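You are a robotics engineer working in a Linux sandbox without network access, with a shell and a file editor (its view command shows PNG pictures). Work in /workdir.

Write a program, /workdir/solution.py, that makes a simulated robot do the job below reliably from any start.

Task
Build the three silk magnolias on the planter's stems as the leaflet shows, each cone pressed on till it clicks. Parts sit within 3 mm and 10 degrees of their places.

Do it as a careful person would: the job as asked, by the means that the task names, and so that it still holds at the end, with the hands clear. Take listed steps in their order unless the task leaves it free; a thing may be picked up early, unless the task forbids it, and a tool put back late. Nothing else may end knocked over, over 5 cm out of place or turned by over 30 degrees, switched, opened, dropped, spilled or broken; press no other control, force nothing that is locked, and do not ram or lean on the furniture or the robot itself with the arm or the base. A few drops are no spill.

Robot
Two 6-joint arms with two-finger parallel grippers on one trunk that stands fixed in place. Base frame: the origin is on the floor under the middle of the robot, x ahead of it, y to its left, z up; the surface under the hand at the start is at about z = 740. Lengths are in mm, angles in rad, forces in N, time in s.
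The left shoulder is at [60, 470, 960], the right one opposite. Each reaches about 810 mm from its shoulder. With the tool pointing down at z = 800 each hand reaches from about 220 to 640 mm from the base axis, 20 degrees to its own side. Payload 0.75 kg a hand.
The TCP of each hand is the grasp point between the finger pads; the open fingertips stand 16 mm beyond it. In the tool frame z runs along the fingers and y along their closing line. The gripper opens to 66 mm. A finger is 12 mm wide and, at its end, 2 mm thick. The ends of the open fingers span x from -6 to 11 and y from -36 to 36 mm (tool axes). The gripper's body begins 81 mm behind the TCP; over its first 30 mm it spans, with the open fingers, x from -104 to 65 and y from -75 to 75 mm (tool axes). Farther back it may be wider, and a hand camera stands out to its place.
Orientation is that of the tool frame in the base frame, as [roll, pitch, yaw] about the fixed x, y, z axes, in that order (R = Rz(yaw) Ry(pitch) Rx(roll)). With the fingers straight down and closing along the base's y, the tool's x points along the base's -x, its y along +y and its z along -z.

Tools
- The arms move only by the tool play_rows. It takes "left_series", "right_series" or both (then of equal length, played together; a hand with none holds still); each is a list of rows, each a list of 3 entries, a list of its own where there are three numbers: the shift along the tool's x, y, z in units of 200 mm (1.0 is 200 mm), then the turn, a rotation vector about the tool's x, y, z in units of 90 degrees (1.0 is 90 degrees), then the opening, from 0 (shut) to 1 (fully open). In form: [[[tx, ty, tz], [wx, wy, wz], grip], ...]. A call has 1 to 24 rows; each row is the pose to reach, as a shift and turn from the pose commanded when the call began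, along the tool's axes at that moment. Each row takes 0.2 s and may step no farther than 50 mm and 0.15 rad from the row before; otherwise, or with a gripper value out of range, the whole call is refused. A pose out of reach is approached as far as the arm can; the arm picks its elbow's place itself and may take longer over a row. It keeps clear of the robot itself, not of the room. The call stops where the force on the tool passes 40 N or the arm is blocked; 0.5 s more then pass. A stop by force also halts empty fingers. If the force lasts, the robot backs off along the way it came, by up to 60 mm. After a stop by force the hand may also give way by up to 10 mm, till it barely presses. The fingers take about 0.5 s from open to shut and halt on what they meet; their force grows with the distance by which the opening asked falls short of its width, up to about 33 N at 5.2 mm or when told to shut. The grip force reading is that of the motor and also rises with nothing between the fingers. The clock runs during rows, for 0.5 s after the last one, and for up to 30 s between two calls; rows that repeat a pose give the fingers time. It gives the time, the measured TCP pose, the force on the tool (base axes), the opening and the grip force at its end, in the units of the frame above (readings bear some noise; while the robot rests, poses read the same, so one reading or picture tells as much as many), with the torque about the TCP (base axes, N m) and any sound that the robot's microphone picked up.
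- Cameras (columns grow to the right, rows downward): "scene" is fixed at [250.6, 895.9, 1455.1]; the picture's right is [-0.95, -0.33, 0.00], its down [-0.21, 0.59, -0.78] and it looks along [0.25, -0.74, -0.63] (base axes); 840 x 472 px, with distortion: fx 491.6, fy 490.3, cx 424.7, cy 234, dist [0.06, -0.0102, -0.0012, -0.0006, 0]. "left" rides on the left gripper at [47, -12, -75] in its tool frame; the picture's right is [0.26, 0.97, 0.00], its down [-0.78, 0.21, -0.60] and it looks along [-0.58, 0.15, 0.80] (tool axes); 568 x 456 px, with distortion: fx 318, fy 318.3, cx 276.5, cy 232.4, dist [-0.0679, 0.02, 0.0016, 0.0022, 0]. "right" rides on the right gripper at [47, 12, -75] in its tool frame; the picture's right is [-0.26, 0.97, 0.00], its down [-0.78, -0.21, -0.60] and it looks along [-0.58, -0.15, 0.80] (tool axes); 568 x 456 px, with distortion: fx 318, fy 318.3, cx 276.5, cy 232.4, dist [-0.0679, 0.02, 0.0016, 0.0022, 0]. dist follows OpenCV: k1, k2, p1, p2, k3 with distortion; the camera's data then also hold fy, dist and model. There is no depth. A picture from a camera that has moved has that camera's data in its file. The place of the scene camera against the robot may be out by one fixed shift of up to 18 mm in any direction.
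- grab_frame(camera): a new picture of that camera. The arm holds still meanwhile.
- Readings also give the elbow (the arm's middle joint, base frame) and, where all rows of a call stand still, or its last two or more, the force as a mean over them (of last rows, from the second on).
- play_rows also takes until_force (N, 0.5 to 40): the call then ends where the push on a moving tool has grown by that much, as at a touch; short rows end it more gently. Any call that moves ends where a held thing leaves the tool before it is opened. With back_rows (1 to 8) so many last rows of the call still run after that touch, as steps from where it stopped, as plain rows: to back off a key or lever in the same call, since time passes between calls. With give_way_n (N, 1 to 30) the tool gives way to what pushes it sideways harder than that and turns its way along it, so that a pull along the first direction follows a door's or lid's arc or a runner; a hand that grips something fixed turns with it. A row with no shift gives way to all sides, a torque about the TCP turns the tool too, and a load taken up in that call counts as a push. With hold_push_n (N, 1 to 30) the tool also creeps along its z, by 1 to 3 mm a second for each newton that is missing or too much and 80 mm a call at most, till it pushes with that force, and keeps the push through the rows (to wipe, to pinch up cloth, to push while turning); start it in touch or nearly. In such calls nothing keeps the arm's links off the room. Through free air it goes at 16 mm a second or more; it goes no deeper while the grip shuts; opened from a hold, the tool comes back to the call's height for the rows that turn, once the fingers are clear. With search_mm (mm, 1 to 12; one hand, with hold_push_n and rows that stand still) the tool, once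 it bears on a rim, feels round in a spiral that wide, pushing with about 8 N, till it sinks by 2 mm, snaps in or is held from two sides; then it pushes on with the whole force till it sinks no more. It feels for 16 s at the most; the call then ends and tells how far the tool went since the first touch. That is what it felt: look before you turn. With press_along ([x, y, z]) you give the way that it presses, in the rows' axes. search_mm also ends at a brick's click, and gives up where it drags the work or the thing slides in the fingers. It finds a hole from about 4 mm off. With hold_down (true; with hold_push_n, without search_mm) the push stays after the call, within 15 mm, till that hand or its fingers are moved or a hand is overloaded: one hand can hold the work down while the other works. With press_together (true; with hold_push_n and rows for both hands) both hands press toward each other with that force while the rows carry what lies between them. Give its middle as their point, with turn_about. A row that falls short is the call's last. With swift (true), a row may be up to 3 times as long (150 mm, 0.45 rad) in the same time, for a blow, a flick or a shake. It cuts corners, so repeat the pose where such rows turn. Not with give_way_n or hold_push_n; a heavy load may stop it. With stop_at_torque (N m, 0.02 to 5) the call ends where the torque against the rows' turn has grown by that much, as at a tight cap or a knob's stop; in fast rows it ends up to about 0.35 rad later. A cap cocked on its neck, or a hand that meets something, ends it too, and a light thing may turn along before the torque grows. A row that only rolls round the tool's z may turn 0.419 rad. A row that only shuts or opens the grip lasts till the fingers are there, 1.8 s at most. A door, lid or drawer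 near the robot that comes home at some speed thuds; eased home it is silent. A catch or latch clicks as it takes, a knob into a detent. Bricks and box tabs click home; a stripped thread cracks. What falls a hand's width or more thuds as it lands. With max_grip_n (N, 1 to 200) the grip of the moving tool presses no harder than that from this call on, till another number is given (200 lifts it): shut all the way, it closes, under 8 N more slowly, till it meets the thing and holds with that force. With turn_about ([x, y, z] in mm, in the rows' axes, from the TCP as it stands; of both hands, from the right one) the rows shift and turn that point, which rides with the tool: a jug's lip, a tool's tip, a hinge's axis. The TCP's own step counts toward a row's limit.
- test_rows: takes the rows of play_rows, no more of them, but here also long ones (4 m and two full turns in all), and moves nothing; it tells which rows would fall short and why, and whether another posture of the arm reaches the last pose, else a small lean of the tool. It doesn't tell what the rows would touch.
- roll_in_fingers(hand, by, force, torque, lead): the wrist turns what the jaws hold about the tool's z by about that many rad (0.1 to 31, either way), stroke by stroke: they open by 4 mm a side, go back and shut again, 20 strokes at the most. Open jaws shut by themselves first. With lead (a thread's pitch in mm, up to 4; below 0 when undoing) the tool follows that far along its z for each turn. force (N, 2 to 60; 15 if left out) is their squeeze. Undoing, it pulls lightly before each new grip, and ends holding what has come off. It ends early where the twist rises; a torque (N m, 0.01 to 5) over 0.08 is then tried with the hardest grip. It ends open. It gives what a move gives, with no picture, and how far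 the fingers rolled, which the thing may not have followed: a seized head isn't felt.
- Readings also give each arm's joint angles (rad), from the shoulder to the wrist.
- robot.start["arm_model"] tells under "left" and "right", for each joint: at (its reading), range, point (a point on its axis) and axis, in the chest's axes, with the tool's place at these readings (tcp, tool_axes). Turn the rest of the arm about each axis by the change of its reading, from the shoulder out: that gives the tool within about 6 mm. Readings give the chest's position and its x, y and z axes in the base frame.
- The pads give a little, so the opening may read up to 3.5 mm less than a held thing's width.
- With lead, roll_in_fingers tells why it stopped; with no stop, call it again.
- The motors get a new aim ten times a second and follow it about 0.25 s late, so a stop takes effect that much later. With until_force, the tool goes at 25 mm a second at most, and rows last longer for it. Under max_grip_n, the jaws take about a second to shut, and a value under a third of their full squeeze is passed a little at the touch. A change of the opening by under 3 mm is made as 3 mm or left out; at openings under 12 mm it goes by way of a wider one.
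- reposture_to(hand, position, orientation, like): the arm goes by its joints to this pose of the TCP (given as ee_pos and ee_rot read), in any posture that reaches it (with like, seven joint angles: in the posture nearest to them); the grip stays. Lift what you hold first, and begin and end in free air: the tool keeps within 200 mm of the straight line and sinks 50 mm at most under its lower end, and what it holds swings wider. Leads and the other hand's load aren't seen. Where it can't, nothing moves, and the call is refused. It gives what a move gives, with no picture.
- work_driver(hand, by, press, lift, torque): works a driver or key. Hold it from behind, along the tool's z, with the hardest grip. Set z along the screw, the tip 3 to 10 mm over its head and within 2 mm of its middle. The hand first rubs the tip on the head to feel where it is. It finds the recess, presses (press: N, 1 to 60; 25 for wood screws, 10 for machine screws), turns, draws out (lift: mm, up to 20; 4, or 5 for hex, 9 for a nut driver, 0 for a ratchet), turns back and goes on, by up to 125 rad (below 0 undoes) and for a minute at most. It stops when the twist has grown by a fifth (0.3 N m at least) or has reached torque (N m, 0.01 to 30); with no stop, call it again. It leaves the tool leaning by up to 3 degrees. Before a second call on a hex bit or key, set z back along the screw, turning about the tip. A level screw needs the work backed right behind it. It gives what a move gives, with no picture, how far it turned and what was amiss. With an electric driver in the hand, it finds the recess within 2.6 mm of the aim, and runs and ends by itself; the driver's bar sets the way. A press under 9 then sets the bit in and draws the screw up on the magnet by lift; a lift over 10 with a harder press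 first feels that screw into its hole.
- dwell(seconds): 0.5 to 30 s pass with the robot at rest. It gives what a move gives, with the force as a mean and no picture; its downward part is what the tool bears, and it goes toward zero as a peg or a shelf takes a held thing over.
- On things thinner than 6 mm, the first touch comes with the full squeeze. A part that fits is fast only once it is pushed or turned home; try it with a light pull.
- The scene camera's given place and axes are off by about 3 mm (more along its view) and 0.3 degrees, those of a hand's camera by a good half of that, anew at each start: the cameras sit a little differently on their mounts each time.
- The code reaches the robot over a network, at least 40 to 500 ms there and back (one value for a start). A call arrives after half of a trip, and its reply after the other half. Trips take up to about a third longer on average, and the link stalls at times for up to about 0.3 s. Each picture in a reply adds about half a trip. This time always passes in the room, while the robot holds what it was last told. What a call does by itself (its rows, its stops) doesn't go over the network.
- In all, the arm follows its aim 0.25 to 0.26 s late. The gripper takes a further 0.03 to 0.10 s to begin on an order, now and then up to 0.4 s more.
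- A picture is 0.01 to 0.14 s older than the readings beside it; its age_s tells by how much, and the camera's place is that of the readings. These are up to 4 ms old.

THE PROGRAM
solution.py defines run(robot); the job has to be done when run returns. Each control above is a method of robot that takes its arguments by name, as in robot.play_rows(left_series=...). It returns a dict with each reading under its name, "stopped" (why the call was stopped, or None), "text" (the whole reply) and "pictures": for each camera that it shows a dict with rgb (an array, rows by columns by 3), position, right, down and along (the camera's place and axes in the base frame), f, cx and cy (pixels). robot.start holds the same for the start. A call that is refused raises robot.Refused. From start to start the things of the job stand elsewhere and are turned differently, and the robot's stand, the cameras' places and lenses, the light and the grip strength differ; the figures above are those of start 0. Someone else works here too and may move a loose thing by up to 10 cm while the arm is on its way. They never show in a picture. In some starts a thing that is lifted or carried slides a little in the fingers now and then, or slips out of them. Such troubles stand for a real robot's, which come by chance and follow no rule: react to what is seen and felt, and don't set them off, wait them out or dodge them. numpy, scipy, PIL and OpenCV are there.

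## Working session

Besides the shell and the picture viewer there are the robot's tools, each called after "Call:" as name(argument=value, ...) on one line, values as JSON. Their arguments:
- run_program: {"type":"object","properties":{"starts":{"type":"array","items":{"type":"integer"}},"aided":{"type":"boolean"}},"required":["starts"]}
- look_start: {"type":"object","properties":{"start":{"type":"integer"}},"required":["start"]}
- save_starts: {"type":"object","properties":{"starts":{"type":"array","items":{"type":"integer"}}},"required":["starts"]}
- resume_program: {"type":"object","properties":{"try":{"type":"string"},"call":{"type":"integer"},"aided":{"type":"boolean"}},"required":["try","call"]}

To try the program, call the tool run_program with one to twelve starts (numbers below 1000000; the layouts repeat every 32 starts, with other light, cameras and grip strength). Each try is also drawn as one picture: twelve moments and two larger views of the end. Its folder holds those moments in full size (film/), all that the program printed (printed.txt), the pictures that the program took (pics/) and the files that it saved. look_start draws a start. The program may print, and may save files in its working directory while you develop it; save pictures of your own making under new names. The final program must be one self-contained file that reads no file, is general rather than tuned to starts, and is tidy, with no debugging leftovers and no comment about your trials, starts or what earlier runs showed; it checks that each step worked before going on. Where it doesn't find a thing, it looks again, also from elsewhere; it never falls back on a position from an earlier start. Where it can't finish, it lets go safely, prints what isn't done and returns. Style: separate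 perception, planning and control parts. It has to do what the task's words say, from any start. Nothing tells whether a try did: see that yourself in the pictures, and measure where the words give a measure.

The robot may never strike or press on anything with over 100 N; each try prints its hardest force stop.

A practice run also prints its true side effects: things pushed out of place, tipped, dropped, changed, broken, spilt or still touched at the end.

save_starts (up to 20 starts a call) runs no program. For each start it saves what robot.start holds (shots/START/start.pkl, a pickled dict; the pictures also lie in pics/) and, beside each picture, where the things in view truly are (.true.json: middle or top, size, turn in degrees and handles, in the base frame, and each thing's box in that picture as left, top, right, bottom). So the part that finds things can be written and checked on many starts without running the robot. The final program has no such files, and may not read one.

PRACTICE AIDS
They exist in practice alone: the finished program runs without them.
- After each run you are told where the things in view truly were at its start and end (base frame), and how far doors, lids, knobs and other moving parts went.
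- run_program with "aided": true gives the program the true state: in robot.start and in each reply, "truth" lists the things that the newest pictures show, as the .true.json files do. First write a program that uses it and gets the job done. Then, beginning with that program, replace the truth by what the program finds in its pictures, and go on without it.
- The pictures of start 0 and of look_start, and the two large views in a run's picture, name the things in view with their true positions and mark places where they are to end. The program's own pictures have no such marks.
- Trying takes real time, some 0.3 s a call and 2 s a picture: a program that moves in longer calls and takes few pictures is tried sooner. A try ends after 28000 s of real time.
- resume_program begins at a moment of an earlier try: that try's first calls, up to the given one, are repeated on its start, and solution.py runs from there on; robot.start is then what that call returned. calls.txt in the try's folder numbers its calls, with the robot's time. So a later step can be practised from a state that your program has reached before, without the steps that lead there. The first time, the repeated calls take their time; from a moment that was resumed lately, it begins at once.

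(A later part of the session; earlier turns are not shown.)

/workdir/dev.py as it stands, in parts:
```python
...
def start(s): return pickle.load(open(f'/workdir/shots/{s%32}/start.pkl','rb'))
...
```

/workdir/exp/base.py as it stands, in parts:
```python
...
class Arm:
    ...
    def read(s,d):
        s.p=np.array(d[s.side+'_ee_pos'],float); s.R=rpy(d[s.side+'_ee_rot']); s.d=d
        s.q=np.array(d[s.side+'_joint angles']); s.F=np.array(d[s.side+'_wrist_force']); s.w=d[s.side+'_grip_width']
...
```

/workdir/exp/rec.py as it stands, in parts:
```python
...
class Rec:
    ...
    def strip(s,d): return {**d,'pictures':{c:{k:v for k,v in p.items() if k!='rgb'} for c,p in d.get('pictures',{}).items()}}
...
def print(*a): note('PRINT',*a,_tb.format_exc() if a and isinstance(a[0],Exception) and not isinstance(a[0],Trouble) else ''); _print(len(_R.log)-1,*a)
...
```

```bash
cd /workdir && cat src/32_planter.py src/35_calibrate.py src/40_scene.py src/50_room.py
```

```text
# =============================================================================
# Perception: the planter
# =============================================================================

STEMS = (-1, 1, 0)      # in the order they are served: the tall middle flower would be in the way


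@dataclass
class Planter:
    """Its place and turn, and how many layers each of its stems bears."""
    pose: np.ndarray        # x, y, yaw
    layers: dict = field(default_factory=lambda: dict.fromkeys(STEMS, 0))
    confirmed: bool = False     # measured afresh since the last part went on

    BOX = (140.0, 42.5, 57.0)       # half length, half width, height
    SOIL = (131.9, 34.35, 56.2)
    STEM_SPACING = 124.0
    PIN_LENGTH = 55.0

    @property
    def axes(self):
        return rot_z(self.pose[2])

    @property
    def foot(self):
        return np.array([*self.pose[:2], TABLE])

    def collar(self, stem):
        return self.foot + self.axes @ [self.STEM_SPACING * stem, 0.0, 115.0 if stem else 160.0]

    def tip(self, stem):
        return self.collar(stem) + UP * self.PIN_LENGTH

    def place(self, stem, kind):
        """The part of this kind on this stem, as the leaflet shows it: the middle flower is the pink
        one, and the tips of the leaves and petals point along the planter."""
        seat = self.collar(stem) + UP * sum(below.hub for below in LAYERS[:LAYERS.index(kind)])
        return Part(kind, stem == 0 and kind in (WIDE, NARROW), seat, self.axes)

    @property
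    def complete(self):
        return all(count == len(LAYERS) for count in self.layers.values())

    def add_layer(self, stem, count=1):
        self.layers[stem] += count
        self.confirmed = False

    def parts(self, stem):
        return [self.place(stem, kind) for kind in LAYERS[:self.layers[stem]]]

    def wanted(self, stem):
        return [self.place(stem, kind) for kind in LAYERS[self.layers[stem]:]]

    def shows(self, eye, points):
        """Which points the box and the flowers leave in view from `eye`."""
        share = np.maximum(TABLE + self.SOIL[2] - points[..., 2:], 0) / (eye[..., 2:] - points[..., 2:])
        at_rim = (points + share * (eye - points) - self.foot) @ self.axes
        clear = (share[..., 0] < 1e-3) | (abs(at_rim[..., :2]) > np.add(self.BOX[:2], 8)).any(-1)
        for stem in STEMS:
            if self.layers[stem]:
                clear &= np.linalg.norm(np.cross(unit(points - eye), self.collar(stem) + UP * 25 - eye), axis=-1) > 55
        return clear

    def fit(self, views):
        """Fits the pose to the edges of the soil."""
        def model(pose):
            planter = Planter(pose, self.layers)
            corners = np.array([[1, 1, 1], [1, -1, 1], [-1, -1, 1], [-1, 1, 1]]) * self.SOIL
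            return [Outline(planter.foot + corners @ planter.axes.T, darkness,
                            lambda view, points: planter.shows(view.camera.origin, points))]

        return fit_outlines(views, model, self.pose, [10, 10, 0.1], (10, 6, 4, 3, 2))


def seek_planter(views):
    """The rough pose (x, y, yaw) of the oblong of dark soil."""
    step = 4.0
    grid = level_grid(WORK_LOW, WORK_HIGH, step, TABLE + Planter.SOIL[2])
    tints = np.stack([view.tints(grid) for view in views], 1)
    soil = (is_green(tints).sum(0) - is_wood(tints).sum(0)) / (np.isfinite(tints[0]).sum(0) + 0.5)
    cells = level_grid((-144, -144), (145, 145), step, 0.0)
    best = (-np.inf, None)
    for yaw in deg(np.arange(0, 180, 3)):
        inside = (abs(cells @ rot_z(yaw))[..., :2] < Planter.SOIL[:2]).all(-1)
        score = cv2.filter2D(soil, -1, inside / inside.sum(), borderType=cv2.BORDER_CONSTANT)
        if score.max() > best[0]:
            best = score.max(), np.array([*grid.reshape(-1, 3)[np.argmax(score), :2], yaw])
    return best[1]


def find_planter(views, before=None):
    """The planter that the pictures show, or None; its stems keep the names they had `before`."""
    guesses = [Planter(seek_planter(views))]
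    if before:
        guesses[0].pose[2] = before.pose[2] + wrap(guesses[0].pose[2] - before.pose[2], np.pi)
        guesses = [Planter(guesses[0].pose, before.layers), before]
    best = max((guess.fit(views) for guess in guesses), key=lambda fit: fit.found)
    return Planter(best.values, guesses[0].layers) if best.share > 0.5 and best.found > 100 else None


def find_pin_through_hole(view, expected):
    """The tip of a pin, a dark spot in the hole of the part that is held just over it; or None."""
    grid = level_grid(expected - 6, expected + 6, 0.2, expected[2])
    light = np.nan_to_num(view.tints(grid)[0], nan=3.0)
    radius = np.hypot(*np.mgrid[-14:15, -14:15]) * 0.2
    spot, halo = radius < 1.4, (radius > 2.1) & (radius < 2.8)
    depth = cv2.filter2D(light, -1, halo / halo.sum() - spot / spot.sum())
    depth[np.linalg.norm(grid - expected, axis=2) > 2.7] = 0
    return grid.reshape(-1, 3)[np.argmax(depth)] if depth.max() > 0.6 else None


def find_pin_over_stamens(view, expected):
    """The tip of a pin that stands out of a stamen ring near `expected`, or None."""
    def disc(shift):
        return [Outline(expected + [*shift, 0] + lathe([(9.1, -9.0)], 32))]

    def pin(shift):
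        return [Outline(expected + [*shift, 0] + lathe([(3.0, -8.0), (3.0, -2.6), (1.9, 0.0)]), blueness,
                        lambda _, points: points[:, 2] > expected[2] - 6.5)]

    grid = level_grid(expected - 20, expected + 20, 0.5, expected[2] - 9)
    yellow = ndimage.binary_fill_holes(is_yellow(view.tints(grid)))
    if not 180 < yellow.sum() / 4 < 650:
        return None
    ring = fit_outlines([view], disc, (grid[yellow].mean(0) - expected)[:2], [3, 3], (6, 4, 3, 2), 2.0)
    tip = fit_outlines([view], pin, ring.values, [1, 1], (4, 3, 2), 1.5, 3.0)
    if ring.share < 0.6:
        return None
    return expected + [*(0.3 * ring.values + 0.7 * tip.values if tip.share > 0.6 else ring.values), 0]


# =============================================================================
# Perception: calibrating the arms on the holes that they see
# =============================================================================

def adjust(mounts, groups, tolerance=0.5):
    """Fits the arms' errors so that all sightings in a group meet in one point over the table."""
    holes = [hole for group in groups for hole in group]
    index = np.repeat(np.arange(len(groups)), [len(group) for group in groups])
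    points = np.array([np.mean([hole.place for hole in group], axis=0) for group in groups])
    readings = np.array([hole.view.reading for hole in holes])
    rays = np.array([hole.view.camera.ray(hole.pixel) @ hole.view.camera.axes for hole in holes])
    owned = [np.array([hole.view.mount is mount for hole in holes]) for mount in mounts]
    size = len(Mount.LEEWAY)
    leeway = np.r_[np.tile(Mount.LEEWAY, len(mounts)), np.full(2 * len(groups), 100.0)]

    def misses(shift=0.0):
        local = np.zeros((len(holes), 3))
        for mount, own in zip(mounts, owned):
            origins, axes = mount.camera_pose(readings[own])
            local[own] = turn(np.swapaxes(axes, 1, 2), points[index[own]] + shift - origins)
        return 318 * (local[:, :2] / local[:, 2:] - rays[:, :2] / rays[:, 2:])

    for _ in range(3):
        miss = misses()
        slopes = np.zeros((len(holes), 2, len(leeway)))
        for k in range(size * len(mounts)):
            errors = mounts[k // size].errors
            errors[k % size] += 1e-3 * leeway[k]
            slopes[:, :, k] = (misses() - miss) * 1e3
            errors[k % size] -= 1e-3 * leeway[k]
        for k in range(2):
            columns = size * len(mounts) + 2 * index + k
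            slopes[np.arange(len(holes)), :, columns] = (misses(0.1 * np.eye(3)[k]) - miss) * 1e3
        weights = 12 / tolerance / (1 + (miss ** 2).sum(1) / tolerance ** 2)
        values = np.r_[np.ravel([mount.errors for mount in mounts]), np.zeros(2 * len(groups))] / leeway
        slopes, weights = slopes.reshape(-1, len(leeway)), np.repeat(weights, 2)
        step = -leeway * np.linalg.solve((slopes.T * weights) @ slopes + np.eye(len(leeway)),
                                         (slopes.T * weights) @ miss.ravel() + values)
        for k, mount in enumerate(mounts):
            mount.errors += step[k * size:(k + 1) * size]
        points[:, :2] += step[size * len(mounts):].reshape(-1, 2)
    return np.linalg.norm(misses(), axis=1)


def calibrate(mounts, sightings):
    """Calibrates the arms, trusting ever closer agreement between the sightings."""
    for gate, tolerance in ((45, 12), (35, 6), (25, 3), (12, 1.5), (8, 0.7), (6, 0.4)):
        misses = adjust(mounts, group_holes(sightings.holes, gate), tolerance)
        for view in sightings.views:
            view.locate()
    return misses


# =============================================================================
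# Perception: the whole scene
# =============================================================================

class Ground:
    """Where the table is bare, and how high whatever else there is may stand."""

    STEP = 5.0
    CLUTTER = 25.0      # the height granted to unknown things
    SLOPE = 2.5         # of the leaflet, which leans back from its lower edge

    def __init__(self):
        self.grid = level_grid(WORK_LOW, WORK_HIGH, self.STEP, TABLE)
        self.wood = np.zeros(self.grid.shape[:2], bool)
        self.known = self.wood.copy()
        self.unseen = np.ones(self.wood.shape)      # how much a place wants another look
        self._derive()

    def add_view(self, view, planter):
        tints, eye = view.tints(self.grid), view.camera.origin
        self.wood |= ndimage.binary_opening(is_wood(tints) & (unit(eye - self.grid)[..., 2] > 0.45), np.ones((4, 4)))
        self.unseen[np.isfinite(tints[0]) & good_sight(eye, self.grid) & planter.shows(eye, self.grid)] *= 0.35
        self._derive()

    def doubt(self, place, radius, weight):
        """Asks for another look round a place."""
        near = np.linalg.norm((self.grid - place)[..., :2], axis=-1) < radius
        self.unseen[near] = np.maximum(self.unseen[near], weight)

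    def wanted_points(self):
        """Points all over the table, and how much each wants another look."""
        on_table = (ndimage.distance_transform_edt(~self.wood) * self.STEP < 55) & (self.height < TABLE + 100)
        weights = cv2.blur(self.unseen * np.where(on_table, 1.0, 0.02), (5, 5))
        return self.grid[2::5, 2::5].reshape(-1, 3), weights[2::5, 2::5].ravel()

    def add_blocks(self, blocks):
        """Notes that the table is hidden by known things only round these blocks."""
        self.known |= nearest_block(self.grid, blocks) < 15
        self._derive()

    def _derive(self):
        foreign = ndimage.binary_opening(np.pad(~(self.wood | self.known), 3, "edge"), np.ones((3, 3)))
        foreign = foreign[3:-3, 3:-3]
        self.level = ~foreign & ndimage.binary_fill_holes(ndimage.binary_closing(self.wood, np.ones((3, 3))))
        flanked = (self.wood.cumsum(1) > 0) & (self.wood[:, ::-1].cumsum(1)[:, ::-1] > 0)
        behind = foreign & (flanked | ~self.wood.any(1, keepdims=True)) & (self.grid[..., 0] > 640)
        behind[-1] = True
        labels, _ = ndimage.label(ndimage.binary_opening(np.pad(behind, 6, "edge"), np.ones((7, 7)))[6:-6, 6:-6])
        leaflet = np.isin(labels, labels[-1][labels[-1] > 0])
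        rise = self.SLOPE * self.STEP * np.cumsum(leaflet, axis=0)
        self.height = TABLE + ndimage.maximum_filter(np.maximum(self.CLUTTER * foreign, rise), 3)

    def cells(self, points):
        index = np.round((points[..., :2] - WORK_LOW) / self.STEP).astype(int)
        return tuple(np.moveaxis(np.clip(index, 0, np.array(self.wood.shape) - 1), -1, 0))


def block_distance(x, y, block):
    """Level distances to an upright block with round corners, which is given as
    (x, y, yaw, half length, half width, corner radius, top)."""
    at_x, at_y, yaw, length, width, radius, _ = map(float, block)
    dx, dy, c, s = x - at_x, y - at_y, float(np.cos(yaw)), float(np.sin(yaw))
    along, across = np.maximum(abs(dx * c + dy * s) - length, 0), np.maximum(abs(dy * c - dx * s) - width, 0)
    return np.sqrt(along ** 2 + across ** 2) - radius


def nearest_block(points, blocks):
    """Level distances from points to the nearest of some blocks."""
    x, y = (points[..., k].astype(np.float32) for k in range(2))
    return np.min([block_distance(x, y, block) for block in blocks], axis=0)


def part_block(part):
    radius = {LEAF: 16.5, CONE: 8.0}.get(part.kind, part.kind.radius)
    top = part.middle[2] + 12 if part.kind is CONE else part.origin[2] + part.kind.height
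    return (*part.middle[:2], part.yaw, part.kind.radius - radius, 0.0, radius, top)


def box_block(pose):
    return (*pose, *Planter.BOX[:2], 0.0, TABLE + Planter.BOX[2])


def planter_blocks(planter, without_stem=None):
    """The box, the stems and, with a margin as a touch would spin them, the parts on the stems."""
    blocks = [box_block(planter.pose)]
    for stem in STEMS:
        if stem:
            bend = planter.collar(stem) - 22 * stem * planter.axes[:, 0]
            blocks.append((*bend[:2], planter.pose[2], 22.0, 0.0, 4.0, TABLE + 95))
        if stem != without_stem:
            blocks.append((*planter.tip(stem)[:2], 0.0, 0.0, 0.0, 8.0, planter.tip(stem)[2]))
            blocks.extend(np.add(part_block(part), [0, 0, 0, 0, 0, 6, 4]) for part in planter.parts(stem))
    return blocks


@dataclass
class Scene:
    """Where everything is, as far as the pictures have shown."""
    planter: Planter = None
    loose: list = field(default_factory=list)       # the parts that lie about
    ground: Ground = field(default_factory=Ground)
    home: np.ndarray = None                         # the planter's pose at the start

    def blocks(self, without_part=None, without_stem=None):
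        return ([part_block(part) for part in self.loose if part is not without_part]
                + (planter_blocks(self.planter, without_stem) if self.planter else []))

    def missing(self):
        """How many parts of each sort are still wanted and not known to lie anywhere."""
        return (Counter(part.sort for stem in STEMS for part in self.planter.wanted(stem))
                - Counter(part.sort for part in self.loose))

    def forget(self, part):
        self.loose.remove(part)
        self.ground.doubt(part.middle, 130, 10.0)

    def forget_gone(self, view, but=None):
        """Forgets the parts at whose places a picture shows the bare table."""
        for part in list(self.loose):
            if part is not but and good_sight(view.camera.origin, part.middle) and is_gone(view, part):
                self.forget(part)

    def note_parts(self, seen):
        """Brings the list of loose parts up to date with the parts that have just been seen."""
        def distance(a, b):
            return np.linalg.norm(a.middle - b.middle)

        for part in seen:
            twins = [old for old in self.loose if distance(old, part) < 12]
            stale = [old for old in self.loose if old.sort == part.sort and distance(old, part) < 130
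                     and all(distance(old, other) >= 12 for other in seen)]
            if twins:
                if twins[0].sort == part.sort:
                    twins[0].origin, twins[0].axes = part.origin, part.axes
            elif self.missing()[part.sort]:
                self.loose.append(part)
            elif stale:
                self.loose[self.loose.index(min(stale, key=lambda old: distance(old, part)))] = part
        self.ground.add_blocks(self.blocks())


# =============================================================================
# Planning: room for the arm
# =============================================================================

# Balls that cover the hand, as (x, y, z, radius) in tool axes; a finger's y counts from its inner face.
FINGER_BALLS = np.array([[-3.5, 1, 14, 3.5], [3.5, 1, 14, 3.5], [-2, 4, 4, 6], [4, 4, 4, 6], [0, 7, -10, 9],
                         [7, 7, -10, 9], [4, 12, -28, 14], [14, 12, -28, 14], [8, 18, -50, 20],
                         [22, 18, -50, 20], [10, 22, -70, 24]])
BODY_BALLS = np.array([[50, 14, -84, 29], [0, 52, -102, 30], [0, 20, -102, 30], [-45, 5, -105, 28],
                       [-82, 3, -102, 27], [-98, 15, -87, 12], [-98, 15, -117, 12], [-75, 15, -87, 12],
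                       [0, 8, -145, 45], [0, 3, -200, 44]])
FOREARM_RADIUS = 38.0
# The robot's own deck and the feet of its arms, as blocks.
ROBOT_BLOCKS = [(0, 0, 0, 205, 700, 0, 826), (60, 470, 0, 0, 0, 100, 1010), (60, -470, 0, 0, 0, 100, 1010)]


class Room:
    """Tells how far the arm stays from everything."""

    AMPLE = 30.0

    def __init__(self, scene, without_part=None, without_stem=None):
        self.blocks = np.array(scene.blocks(without_part, without_stem) + ROBOT_BLOCKS)
        self.ground = scene.ground

    def clearance(self, chain, q, opening, load=None):
        """The least gap, up to AMPLE, for each posture in q (n, 6); `load` adds balls in tool axes."""
        half = np.concatenate([FINGER_BALLS + [0, opening / 2, 0, 0], BODY_BALLS])
        balls = np.concatenate([half, half * [1, -1, 1, 1]] + ([] if load is None else [load]))
        elbow, wrist, position, axes = chain.links(q)
        forearm = wrist[:, None] + (elbow - wrist)[:, None] * np.linspace(0.15, 0.75, 5)[:, None]
        centres = np.concatenate([position[:, None] + balls[:, :3] @ np.swapaxes(axes, 1, 2), forearm], 1)
        radii = np.r_[balls[:, 3], [FOREARM_RADIUS] * 5]
        bottoms = centres[..., 2] - radii
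        fingertips = np.r_[balls[:, 2] > 0, [False] * 5]
        gaps = bottoms - self.ground.height[self.ground.cells(centres)] + 20 * fingertips
        gaps = np.minimum(gaps, self.AMPLE).ravel()

        order = np.argsort(bottoms.ravel())
        x, y, z = (centres[..., k].ravel()[order].astype(np.float32) for k in range(3))
        bottoms, radii = bottoms.ravel()[order], radii[order % len(radii)]
        for block in self.blocks.tolist():
            low = np.searchsorted(bottoms, block[6] + self.AMPLE)
            span = sum(block[3:6]) + radii.max() + self.AMPLE
            near = np.flatnonzero((abs(x[:low] - block[0]) < span) & (abs(y[:low] - block[1]) < span))
            if len(near):
                beside = np.maximum(block_distance(x[near], y[near], block), 0)
                distances = np.sqrt(beside ** 2 + np.maximum(z[near] - block[6], 0) ** 2) - radii[near]
                gaps[order[near]] = np.minimum(gaps[order[near]], distances)
        return gaps.reshape(len(q), -1).min(1)


def find_route(chain, room, start, goal, opening, load=None):
    """Postures that lead from start to goal, straight in joint space, well clear of everything."""
    def detours(q):
        position, axes = chain.forward(q)
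        back = unit((chain.shoulder - position) * [1, 1, 0])
        options = np.array([chain.inverse(position + back * retreat + UP * max(height - position[2], 0), axes)
                            for retreat in (0, 60, 160) for height in (0, 900, 1010, 1050)])
        return np.unique(options[joint_margin(options) > -0.03], axis=0)

    def travel(a, b):
        return abs((b - a) * [600, 600, 400, 150, 200, 120]).max(-1)

    def leg(a, b):
        steps = np.linspace(a, b, int(travel(a, b) / 14) + 2)
        return room.clearance(chain, steps, opening, load), np.linspace(0, travel(a, b), len(steps))

    def end_leg(end, via):
        """Near its ends a route may be as tight as the end itself."""
        gaps, run = leg(end, via)
        return (gaps - np.minimum(gaps[0] - 2 + growth * run, wanted)).min()

    for wanted, growth in ((22.0, 0.1), (10.0, 0.1), (3.0, 0.05), (0.0, 0.0)):
        outs, ins = ([via for via in [end, *detours(end)] if end_leg(end, via) >= 0] for end in (start, goal))
        pairs = sorted(((a, b) for a in outs for b in ins),
                       key=lambda ab: travel(start, ab[0]) + travel(*ab) + travel(ab[1], goal))
        for a, b in pairs:
            gaps, run = leg(a, b)
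            needed = np.minimum(np.minimum(gaps[0] + growth * run, gaps[-1] + growth * run[::-1]) - 2, wanted)
            if (gaps >= needed).all():
                route = [start, a, b, goal]
                return [q for last, q in zip(route, route[1:]) if travel(last, q) > 1] or [goal]
    return None
```

```bash
cd /workdir && cat src/52_moves.py src/54_strategy.py src/56_lookouts.py
```

```text
# =============================================================================
# Planning: how to take a part and bring it to its stem
# =============================================================================

AZIMUTHS = deg(np.arange(0, 360, 5.0))
TILTS = deg(np.arange(-50, 46, 5.0))
HOVER = 55.0        # of the hand over a part on the table
PIN_HOVER = 18.0    # of a held part over a pin's tip


def grasp_pose(part, azimuth, tilt):
    """The tool pose(s) for taking a part, with the hand's azimuth counted from the part's yaw."""
    axes = hand_axes(part.yaw + azimuth, tilt)
    rise = part.kind.tips + 6 * (abs(np.sin(tilt)) + np.cos(tilt))
    floor = part.middle[2] - (8 if part.kind is CONE else part.kind.hub / 2)
    point = np.array([*part.middle[:2], floor]) + UP * np.asarray(rise)[..., None]
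    return point - axes @ PAD, axes


def is_crosswise(kind, azimuth):
    """Whether the fingers meet a cone so far askew that they hold it as it lies, by its ends."""
    return (kind is CONE) & (abs(wrap(azimuth, np.pi)) > deg(12))


def settled(kind, azimuth):
    """The hand's azimuth from the part's yaw once the fingers have shut, which pushes a cone into line."""
    return azimuth - wrap(azimuth, np.pi) * (kind is CONE) * ~is_crosswise(kind, azimuth)


def opening_for(kind, crosswise=False):
    return (kind.hub if crosswise else kind.width) + (11.0 if kind is CONE else 8.0)


def stem_axes(kind, azimuth):
    """A part's axes on a stem, for a hand of this azimuth that took it along its yaw."""
    return rot_z(azimuth + np.pi) if kind is CONE else rot_z(azimuth)


def cheapest(costs):
    return np.unravel_index(np.argmin(costs), costs.shape)


@dataclass
class Move:
    """One arm takes a part and brings it to a stem, or to a spot on the table."""
    part: Part
    side: str
    azimuth: float          # of the hand as it takes the part, counted from the part's yaw
    tilt: float
    goal: Part              # the part as it is to end
    stem: int = None
    cost: float = 0.0

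    @property
    def crosswise(self):
        return is_crosswise(self.part.kind, self.azimuth)

    def distances(self):
        """How many grid steps each grasp (side, tilt, azimuth) lies from that of this move."""
        steps = np.maximum(abs(TILTS - self.tilt)[:, None], abs(wrap(AZIMUTHS - self.azimuth))) / deg(5)
        return np.array([steps if side == self.side else steps + np.inf for side in SIDES])


class Planner:
    """Searches hand poses on a grid of arms, tilts and azimuths, for one state of the scene."""

    RELAY_COST = 4.0

    def __init__(self, scene, chains):
        self.scene, self.chains = scene, chains
        self.table_costs, self.stem_costs = cache(self.table_costs), cache(self.stem_costs)

    def supposing(self, **changes):
        """The planner for a changed scene."""
        return Planner(replace(self.scene, **changes), self.chains)

    def when_due(self, kind):
        """The planner for the time when the flowers have grown to this layer."""
        layer, planter = LAYERS.index(kind), self.scene.planter
        return self.supposing(planter=Planter(planter.pose, {
            stem: max(count, layer + abs(stem)) for stem, count in planter.layers.items()}))

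    def pose_costs(self, room, opening, positions, axes, rises, slack=0.0):
        """The cost (side, ...) of hand poses that must be good at each of the rises.

        A `slack` of 1 allows for the small errors that turn up as a plan is carried out."""
        costs = np.full((len(SIDES),) + positions.shape[:-1], np.inf)
        for side, out in zip(SIDES, costs):
            chain = self.chains[side]
            q = np.array([chain.inverse(positions + UP * rise, axes) for rise in rises])
            margin = joint_margin(q).min(0) + 0.03 * slack
            usable = (margin > 0) & (np.ptp(q, axis=0).max(-1) < 1.0)
            if usable.any():
                q = q[:, usable]
                gap = np.min([room.clearance(chain, level, opening) for level in q], axis=0) + 2 * slack
                strain = 2.0 * np.exp(-margin[usable] / 0.08) + np.exp((JOINT_LOW[2] - q[..., 2].min(0)) / 0.15)
                out[usable] = np.where(gap > 0, 4 * np.exp(-abs(gap) / 5) + 0.4 * abs(q[0, :, 3]) + strain, np.inf)
        return costs

    def reach_costs(self, part, room, crosswise=False):
        """The cost (side, tilt, azimuth from the part's yaw) of having the hand at a lying part."""
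        positions, axes = grasp_pose(part, *np.meshgrid(AZIMUTHS, TILTS))
        return self.pose_costs(room, opening_for(part.kind, crosswise), positions, axes, (0.0, HOVER))

    @staticmethod
    def grasp_costs(part):
        """The cost (side, tilt, azimuth from the part's yaw) of gripping a part, wherever it lies."""
        costs = (TILTS[:, None] / deg(40)) ** 4 + sum(4.0 * (move.distances() < 3.5) for move in part.mishaps)
        if part.kind is NARROW:     # a finger that leans farther meets the rim of its bowl
            costs = costs + 6.0 * (abs(TILTS[:, None]) > deg(36))
        if part.kind is CONE:
            costs = costs + np.where(is_crosswise(CONE, AZIMUTHS), 2.5 + 1.5 * abs(np.sin(2 * AZIMUTHS)),
                                     30 * np.sin(AZIMUTHS) ** 2)
        return costs

    def table_costs(self, part):
        """The cost (side, tilt, azimuth from the part's yaw) of taking a lying part."""
        room = Room(self.scene, part)
        costs = self.reach_costs(part, room)
        if part.kind is CONE:
            costs = np.where(is_crosswise(CONE, AZIMUTHS), self.reach_costs(part, room, True), costs)
        return costs + self.grasp_costs(part)

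    def can_take(self, move):
        """Whether a move's grasp is in reach and clear, as the part lies now."""
        position, axes = grasp_pose(move.part, move.azimuth, move.tilt)
        costs = self.pose_costs(Room(self.scene, move.part), opening_for(move.part.kind, move.crosswise),
                                position[None], axes[None], (0.0, HOVER), 1.0)
        return np.isfinite(costs[SIDES.index(move.side), 0])

    def seat_costs(self, hold, stem, axes, slack=0.0):
        """The cost (side, ...) of lowering a held part with these axes onto a stem."""
        planter, kind = self.scene.planter, hold.part.kind
        seat = planter.place(stem, kind).origin
        rises = (0.0, planter.tip(stem)[2] - seat[2] + PIN_HOVER)
        return self.pose_costs(Room(self.scene, without_stem=stem), opening_for(kind), *hold.hand_pose(seat, axes),
                               rises, slack)

    def stem_costs(self, kind, stem):
        """The cost (side, tilt on the table, azimuth from the planter's yaw) of threading a part.

        The camera is to be on top there, looking down the part's hole."""
        part = Part.lying(kind, False, (0.0, 0.0), 0.0)
        azimuths, tilts = np.meshgrid(AZIMUTHS, TILTS)
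        if kind is CONE:
            costs = np.where(tilts < deg(-32), ((tilts + deg(46)) / deg(8)) ** 2, np.inf)
        else:
            steepest = deg(36 if kind is NARROW else 46)
            costs = np.where((tilts > deg(12)) & (tilts < steepest), ((tilts - deg(28)) / deg(14)) ** 2, np.inf)
        costs, usable = np.array([costs] * len(SIDES)), np.isfinite(costs)
        hold = Hold.of(part, *grasp_pose(part, 0 * azimuths[usable], tilts[usable]))
        costs[:, usable] += self.seat_costs(hold, stem, stem_axes(kind, self.scene.planter.pose[2] + azimuths[usable]))
        return costs

    def turn_on_stem(self, move, hold, axes):
        """The axes for a part on its stem, `axes` if they will do, given how it really sits in the fingers."""
        turns = wrap(AZIMUTHS[::len(AZIMUTHS) // (move.part.kind.lobes or len(AZIMUTHS))])
        costs = self.seat_costs(hold, move.stem, rot_z(turns) @ axes, 1.0)[SIDES.index(move.side)]
        if np.isinf(costs.min()):
            return None
        return rot_z(turns[np.argmin(costs + 2.0 * (turns != 0) + abs(turns))]) @ axes

    def last_leg(self, part, stem):
        """The cost (side, tilt, azimuth from the part's yaw) of going on to a stem from each grasp,
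        and the index of the hand's azimuth at the stem."""
        count = len(AZIMUTHS)
        shifts = (np.arange(count)[:, None] + np.arange(0, count, count // (part.kind.lobes or count))) % count
        options = self.stem_costs(part.kind, stem)[..., shifts]
        if part.kind is CONE:
            options[:, :, 1:] = np.inf
        return options.min(-1), shifts[np.arange(count), options.argmin(-1)]

    def direct(self, part, stem):
        """The move that brings a part to a stem in one go, or None."""
        onward, arrival = self.last_leg(part, stem)
        costs = self.table_costs(part) + onward
        best = side, tilt, azimuth = cheapest(costs)
        if np.isinf(costs[best]):
            return None
        planter = self.scene.planter
        goal = planter.place(stem, part.kind)
        goal.axes = stem_axes(part.kind, planter.pose[2] + AZIMUTHS[arrival[best]] - AZIMUTHS[azimuth])
        return Move(part, SIDES[side], AZIMUTHS[azimuth], TILTS[tilt], goal, stem, costs[best])

    def free_spots(self, part, shunned):
        """Places on the bare table, and for each the room that the part has there at each yaw."""
        ground, kind = self.scene.ground, part.kind
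        spots = level_grid((290, -340), (640, 470), 15.0, TABLE).reshape(-1, 3)
        radius = 16.5 if kind is LEAF else kind.radius
        offsets = heading(AZIMUTHS[::3, None]) * np.linspace(-1, 1, 5)[:, None] * (kind.radius - radius)
        discs = spots[:, None, None] + offsets
        gaps = nearest_block(discs, [*self.scene.blocks(part), *shunned])
        inland = ndimage.distance_transform_edt(ground.level)[ground.cells(discs)] * ground.STEP
        gaps = np.minimum(gaps, inland - 10).min(-1).repeat(3, axis=1) - radius
        usable = gaps.max(1) > 10
        return spots[usable], gaps[usable]

    def relay(self, part, stem=None, shunned=(), taking=None):
        """The move that lays a part where it can be taken when it is due and, if a stem is given,
        from where it can be brought to that stem; or None. `taking` gives the grasps' costs."""
        taking = self.table_costs(part) if taking is None else taking
        onward = np.zeros_like(taking) if stem is None else self.last_leg(part, stem)[0]
        onward = onward + self.grasp_costs(replace(part, mishaps=[]))
        spots, gaps = self.free_spots(part, shunned)
        if np.isinf(taking.min()) or np.isinf(onward.min()) or not len(spots):
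            return None

        def strain(costs):
            reach = np.array([np.linalg.norm((spots - SHOULDER[side])[:, :2], axis=1) for side in SIDES])
            return (costs.min((1, 2))[:, None] + (np.maximum(reach - 560, 0) / 80) ** 2).min(0)

        promise = (strain(taking) + strain(onward) + 4 * np.exp(-gaps.max(1) / 25)
                   + np.linalg.norm(spots - part.middle, axis=1) / 500)
        room, count = Room(self.when_due(part.kind).scene, part), len(AZIMUTHS)
        laying, retaking = ((np.arange(count)[:, None] + np.round(azimuths / AZIMUTHS[1]).astype(int)) % count
                            for azimuths in (settled(part.kind, AZIMUTHS), AZIMUTHS))
        best = None
        for attempt in range(40):
            k = np.argmin(promise)
            if np.isinf(promise[k]) or (best and attempt >= 8):
                break
            promise[np.linalg.norm(spots - spots[k], axis=1) < 25] = np.inf
            there = self.reach_costs(Part.lying(part.kind, part.pink, spots[k], 0.0), room)
            first, second = there[..., laying] + taking[:, :, None], there[..., retaking] + onward[:, :, None]
            costs = (first.min((0, 1, 3)) + second.min((0, 1, 3)) + self.RELAY_COST * (1 + part.relays)
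                     + np.where(gaps[k] > 10, 4 * np.exp(-gaps[k] / 15), np.inf))
            yaw = np.argmin(costs)
            if costs[yaw] < (best.cost if best else np.inf):
                side, tilt, azimuth = cheapest(first[:, :, yaw])
                goal = Part.lying(part.kind, part.pink, spots[k], AZIMUTHS[yaw])
                best = Move(part, SIDES[side], AZIMUTHS[azimuth], TILTS[tilt], goal, None, costs[yaw])
        return best

    def set_down(self, move, shunned):
        """The move that lays down the part which was taken for another move; or None."""
        return self.relay(move.part, shunned=shunned, taking=np.where(move.distances() < 0.5, 0.0, np.inf))

    def move_for(self, part, stem):
        """The next move on a part's way to a stem, or None."""
        direct = self.direct(part, stem)
        if direct and direct.cost < 7:
            return direct
        return min(filter(None, (direct, self.relay(part, stem))), key=lambda move: move.cost, default=None)

    def make_room(self, part, plan):
        """The move that takes away whichever other part keeps plan(planner) from finding a move; or None."""
        loose = self.scene.loose
        if not plan(self.supposing(loose=[part])):
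            return None
        for blocker in sorted(loose, key=lambda other: np.linalg.norm(other.middle - part.middle))[1:]:
            others = [other for other in loose if other is not blocker]
            freed = plan(self.supposing(loose=others))
            if freed:
                shunned = [(*at.middle[:2], 0, 0, 0, at.kind.radius + 35, 0) for at in (part, freed.goal, blocker)]
                move = self.relay(blocker, shunned=shunned)
                if move and plan(self.supposing(loose=others + [move.goal])):
                    return move
        return None


# =============================================================================
# Planning: what to do next
# =============================================================================

@dataclass(eq=False)
class Shift:
    """One arm lifts an end of the planter a little by its pin, and draws it along; the other end trails."""
    planter: Planter
    stem: int
    way: np.ndarray
    side: str = None
    axes: np.ndarray = None     # the hand's as it takes the pin
    stroke: np.ndarray = None   # how far the joints turn as it draws

    HOVER = 35.0
    OPENING = 20.0
    STRETCHED = 1.1             # the elbow's angle below which its friction may stop the move

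    @property
    def grip_point(self):
        return self.planter.tip(self.stem) - UP * (11.0 if self.planter.layers[self.stem] < 3 else 6.5)

    @cached_property
    def poses(self):
        """Those that the planter passes through."""
        half, poses = Planter.BOX[0], []
        outward = self.stem * self.planter.axes[:, 0]
        heel = self.planter.foot - half * outward
        for share in (0.25, 0.5, 0.75, 1.0):
            pin = self.planter.foot + Planter.STEM_SPACING * self.stem * self.planter.axes[:, 0] + share * self.way
            turned = unit(pin - heel)
            middle = pin - Planter.STEM_SPACING * turned
            heel = middle - half * turned
            poses.append(np.r_[middle[:2], self.planter.pose[2] + wrap(bearing(turned) - bearing(outward))])
        return poses

    @property
    def outcome(self):
        return Planter(self.poses[-1], self.planter.layers)


class Strategy:
    """Follows the leaflet layer by layer, and first clears up whatever would hinder that."""

    def __init__(self, scene, chains):
        self.scene, self.planner = scene, Planner(scene, chains)
        self.alone = self.planner.supposing(loose=[])       # as if a part had no neighbours

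    def next_step(self, may_shift):
        """The next Move or Shift, or None if nothing more can be done."""
        return ((may_shift and self.rearrangement(6.0)) or self.rescue() or self.assembly()
                or (may_shift and self.rearrangement(2.5)) or None)

    def wanted_parts(self):
        sorts = {part.sort for stem in STEMS for part in self.scene.planter.wanted(stem)}
        return [part for part in self.scene.loose if part.sort in sorts]

    def assembly(self):
        """The next move for the lowest layer that can go on."""
        planter, planner = self.scene.planter, self.planner
        for layer, kind in enumerate(LAYERS):
            stems = [stem for stem in STEMS if planter.layers[stem] == layer]
            pairs = [(part, stem) for stem in stems for part in self.scene.loose
                     if part.sort == planter.place(stem, kind).sort]
            costs = {pair: min(move.cost, 12) if (move := planner.direct(*pair)) else 12 for pair in pairs}

            def outlook(pair):
                """The cost of the whole layer if it begins with this pair."""
                parts, rest = list({p for p, _ in pairs} - {pair[0]}), [s for s in stems if s != pair[1]]
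                return costs[pair] + min(sum(costs.get(other, 30) for other in zip(order, rest))
                                         for order in permutations(parts + [None] * len(rest), len(rest)))

            pairs.sort(key=lambda pair: outlook(pair) + 0.1 * costs[pair])
            for group in ([pair for pair in pairs if pair[1]], [pair for pair in pairs if not pair[1]]):
                for part, stem in group:
                    if move := planner.move_for(part, stem):
                        return move
                for part, stem in group:
                    if move := planner.make_room(part, lambda other: other.move_for(part, stem)):
                        return move
        return None

    def rescue(self):
        """The move that takes a part from where the growing flowers would shut it in, or None."""
        for part in self.wanted_parts():
            now = self.alone.table_costs(part).min()
            if part.relays == 0 and self.alone.when_due(part.kind).table_costs(part).min() > now + 2.5:
                move = self.planner.relay(part) or self.planner.make_room(part, lambda other: other.relay(part))
                if move:
                    return move
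        return None

    @staticmethod
    def hindrances(planner, parts):
        """What it costs to take each of the parts, and to serve each stem."""
        for part in parts:
            yield planner.table_costs(part).min()
        for stem, kind in product(STEMS, (CONE, LEAF, NARROW, STAMEN)):
            if planner.scene.planter.layers[stem] <= LAYERS.index(kind):
                yield 4 * planner.when_due(kind).stem_costs(kind, stem).min()

    def rearrangement(self, limit):
        """If a part or a stem costs more than the limit: a shift of the planter, or a move that clears its way."""
        parts = self.wanted_parts()
        costs = list(self.hindrances(self.alone, parts))
        if max(costs, default=0) < limit:
            return None
        stuck = [part for part, cost in zip(parts, costs) if cost >= limit]
        for shift, swept, blockers in self.remedies(stuck, min(max(costs) - limit / 3, 14.0)):
            if not blockers:
                return shift
            for part in blockers:
                def clear(planner):
                    return planner.relay(part, shunned=[np.add(block, [0, 0, 0, 0, 0, 15, 0]) for block in swept])
                if move := clear(self.planner) or self.planner.make_room(part, clear):
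                    return move
        return None

    def walks(self):
        """Series of shifts: one end of the planter is drawn any way, and then the other may be swung after it."""
        planter = self.scene.planter
        ends = [stem for stem in (-1, 1) if planter.layers[stem] <= LAYERS.index(STAMEN)]
        for stem, length, angle in product(ends, (28, 42, 58, 76, 96, 118), deg(np.arange(-150, 151, 30))):
            first = Shift(planter, stem, length * stem * heading(planter.pose[2] + angle))
            yield [first]
            for swing in (-105, -80, -55, -30, 30, 55, 80, 105) if -stem in ends else ():
                yield [first, Shift(first.outcome, -stem, swing * first.outcome.axes[:, 1])]

    def open_walks(self, stuck):
        """The walks that stay on the bare table: (effort, shifts, swept blocks, parts in their way)."""
        scene = self.scene
        level = scene.ground.level | (nearest_block(scene.ground.grid, [box_block(scene.planter.pose)]) < 16)
        outline = level_grid((-150, -50), (151, 51), 10.0, 0.0).reshape(-1, 3)
        rims = np.array([part.middle + circle(16) * [part.kind.radius, 16 if part.kind is LEAF else part.kind.radius, 0]
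                         @ rot_z(part.yaw).T for part in scene.loose]).reshape(-1, 16, 3)
        for shifts in self.walks():
            poses = [pose for shift in shifts for pose in shift.poses[1::2]]
            change = poses[-1] - scene.home
            under = np.array([[*pose[:2], 0] + outline @ rot_z(pose[2]).T for pose in poses])
            if abs(change[2]) < deg(26) and level[scene.ground.cells(under)].all():
                swept = [box_block(pose) for pose in poses]
                blockers = [part for part, gap in zip(scene.loose, nearest_block(rims, swept).min(1)) if gap < 8]
                if not set(blockers) & set(stuck):
                    effort = (np.linalg.norm(change[:2]) / 40) ** 2 + abs(change[2]) / deg(15) + 2 * len(blockers)
                    effort += sum(1 + np.linalg.norm(shift.way) / 100 for shift in shifts)
                    effort += 2.5 * (np.linalg.norm(change[:2]) > 45)
                    yield effort, shifts, swept, blockers

    def choose_grip(self, shift):
        """Settles the arm, the hand's axes and the joints' stroke for a shift, and returns their cost.

        Where the elbow is nearly stretched, friction reads as a great force if it turns against the
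        shoulder; the hand then draws by swinging down, while the pin swivels between the fingers."""
        azimuths, tilts = np.meshgrid(AZIMUTHS[::2], deg(np.arange(0, 71, 10)))
        axes, ends = hand_axes(azimuths, tilts), []
        for planter, way in ((shift.planter, 0.0), (shift.outcome, shift.way)):
            room = Room(replace(self.scene, planter=planter), without_stem=shift.stem)
            positions = shift.grip_point + way - axes @ PAD
            ends.append((self.planner.pose_costs(room, Shift.OPENING, positions, axes, (0.0, Shift.HOVER)),
                         np.array([self.planner.chains[side].inverse(positions, axes) for side in SIDES])))
        (first_costs, first), (last_costs, last) = ends
        options = []
        for swing in range(3):
            stroke = last[:, :len(tilts) - swing] - first[:, swing:]
            elbow = first[:, swing:, :, 2] + np.minimum(stroke[..., 2], 0)
            rising = (stroke[..., 1] < 0) & (stroke[..., 2] < -0.005)
            costs = (first_costs[:, swing:] + last_costs[:, :len(tilts) - swing] + 0.8 * swing
                     + ((tilts[swing:] - deg(25)) / deg(35)) ** 2
                     + np.minimum(np.exp((1.25 - elbow) / 0.1), 8.0 - 3 * elbow))
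            costs[(abs(stroke).max(-1) > 1.0) | (~rising & (elbow < Shift.STRETCHED))] = np.inf
            best = cheapest(costs)
            options.append((costs[best], SIDES[best[0]], axes[swing:][best[1:]], stroke[best]))
        cost, shift.side, shift.axes, shift.stroke = min(options, key=lambda option: option[0])
        return cost

    def remedies(self, stuck, limit):
        """The best few walks that free the stuck parts, and after which nothing costs as much as the limit:
        (first shift, swept blocks, parts in their way)."""
        found, grip_cost, parts = [], cache(self.choose_grip), self.wanted_parts()
        for effort, shifts, swept, blockers in sorted(self.open_walks(stuck), key=lambda walk: walk[0]):
            if len(found) >= 3 and effort + 5 > found[0][0]:
                break
            if np.isinf(grip_cost(shifts[0])):
                continue
            near = [part for part in parts if part not in blockers + stuck
                    and nearest_block(part.middle, swept[-1:]) < 130]
            costs = [0.0]
            for cost in self.hindrances(self.alone.supposing(planter=shifts[-1].outcome), stuck + near):
                costs.append(cost)
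                if cost >= limit:
                    break
            else:
                total = effort + 1.5 * max(costs) + 0.7 * sum(map(grip_cost, shifts))
                if np.isfinite(total):
                    found.append((total, shifts[0], swept, blockers))
                    found.sort(key=lambda remedy: remedy[0])
        return [remedy[1:] for remedy in found[:4]]


# =============================================================================
# Planning: where to look from
# =============================================================================

def lookout(side, reach, angle, height, azimuth, tilt):
    """A posture with the hand in the air; the angles are in degrees and count toward the other arm."""
    mirror = 1 if side == "right" else -1
    position = SHOULDER[side] * [1, 1, 0] + reach * heading(deg(mirror * angle)) + UP * height
    return Chain(SHOULDER[side]).inverse(position, hand_axes(deg(mirror * (angle + azimuth)), deg(tilt)))


REST = (300, 5, 1070, -120, -25)
# These look over an arm's half of the table with the wrist in varied postures, as calibration needs.
SURVEY = ((370, 15, 1020, -30, 40), (560, 55, 1020, -45, 40), (470, 35, 1020, -60, 30),
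          (540, 15, 1020, -75, 30), (500, 25, 1050, -90, 30), (530, 35, 1020, -135, 0),
          (550, 30, 1050, 165, -20), (510, 20, 1020, 105, 20), (590, 45, 1020, 45, 30))


class Lookouts:
    """Chooses postures from which the hand cameras see given points."""

    def __init__(self, samples):
        """Takes a picture of each hand, to know which part of it the open fingers leave free."""
        self.samples, self.postures = samples, {}
        for side in SIDES:
            q = np.array([lookout(side, *values) for values in product(
                (320, 420, 510, 590), range(-10, 75, 14), (990, 1050), range(0, 360, 30), (-10, 15, 40))])
            self.postures[side] = q[(joint_margin(q) > 0.08) & (q[:, 2] > 0.9)]

    def best(self, scene, points, weights, shunned):
        """The side and posture that show most of the weighted points from none of the shunned places,
        which points they show, and where the camera then is."""
        options = []
        for side, sample in self.samples.items():
            mount, q = sample.mount, self.postures[side]
            eyes, axes = mount.camera_pose(q - mount.offsets)
            usable = Room(scene).clearance(mount.chain, q, 66.0) > 25
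            for place in shunned:
                usable &= np.linalg.norm(eyes - place, axis=1) > 70
            q, eyes, axes = q[usable], eyes[usable, None], axes[usable]
            local = (points - eyes) @ axes
            pixels = local[..., :2] / np.maximum(local[..., 2:], 1) * sample.camera.focal + sample.camera.centre
            free = np.pad(np.isfinite(sample.image[..., 0]), 1)
            free = cv2.erode(free.astype(np.uint8), np.ones((41, 41), np.uint8)) > 0
            columns, rows = np.moveaxis(np.clip(pixels, 0, np.array(free.shape[::-1]) - 1).astype(int), -1, 0)
            seen = free[rows, columns] & good_sight(eyes, points) & scene.planter.shows(eyes, points)
            gains = (seen * unit(eyes - points)[..., 2] * (900 - np.linalg.norm(eyes - points, axis=2))) @ weights
            k = np.argmax(gains)
            options.append((gains[k], side, q[k], seen[k], eyes[k, 0]))
        return max(options, key=lambda option: option[0])[1:]
```

```bash
cd /workdir && cat > lint.py <<'EOF'
import ast,sys,re,glob,collections
src=''.join(open(f).read() for f in sorted(glob.glob('/workdir/src/*.py')))
for f in sorted(glob.glob('/workdir/src/*.py')):
    for i,l in enumerate(open(f)):
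        if len(l.rstrip('\n'))>120: print('LONG',f.split('/')[-1],i+1,len(l)-1,l.strip()[:70])
        if l.rstrip('\n')!=l.rstrip(): print('TRAIL',f,i+1)
t=ast.parse(src)
loads=collections.Counter(); stores=collections.Counter()
for n in ast.walk(t):
    if isinstance(n,ast.Name): (loads if isinstance(n.ctx,ast.Load) else stores)[n.id]+=1
    elif isinstance(n,ast.Attribute): (loads if isinstance(n.ctx,ast.Load) else stores)[n.attr]+=1
    elif isinstance(n,(ast.FunctionDef,ast.ClassDef)): stores[n.name]+=1
    elif isinstance(n,ast.alias): stores[n.asname or n.name]+=1
print('never loaded:',[k for k in stores if not loads[k]])
for fn in ast.walk(t):
    if isinstance(fn,ast.FunctionDef):
        L={n.id for n in ast.walk(fn) if isinstance(n,ast.Name) and isinstance(n.ctx,ast.Load)}
        S={n.id for n in ast.walk(fn) if isinstance(n,ast.Name) and isinstance(n.ctx,ast.Store)}|{a.arg for a in fn.args.args}
        u=S-L-{'_','self','cls'}
        if u: print('unused in',fn.name,u)
import builtins
defined=set(stores)|set(dir(builtins))|{a.arg for n in ast.walk(t) if isinstance(n,(ast.FunctionDef,ast.Lambda)) for a in n.args.args+([n.args.kwarg] if n.args.kwarg else [])}|{n.name for n in ast.walk(t) if isinstance(n,ast.ExceptHandler)}
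print('undefined:',{n.id for n in ast.walk(t) if isinstance(n,ast.Name)}-defined)
print('blank runs:',[src[:m.start()].count('\n') for m in re.finditer(r'\n{4,}',src)], 'single before banner',[src[:m.start()].count('\n') for m in re.finditer(r'[^\n]\n\n# ====',src)])
EOF
python3 lint.py
```

```text
LONG 30_parts.py 181 121 return clusters(holes, [[*hole.place[:2], 1000 * LAYERS.index(hole.kin
LONG 70_job.py 94 133 points = scene.planter.foot + level_grid((-180, -75), (181, 76), 30.0,
never loaded: ['__init__', '__str__', '_']
undefined: set()
blank runs: [453] single before banner [149]
```

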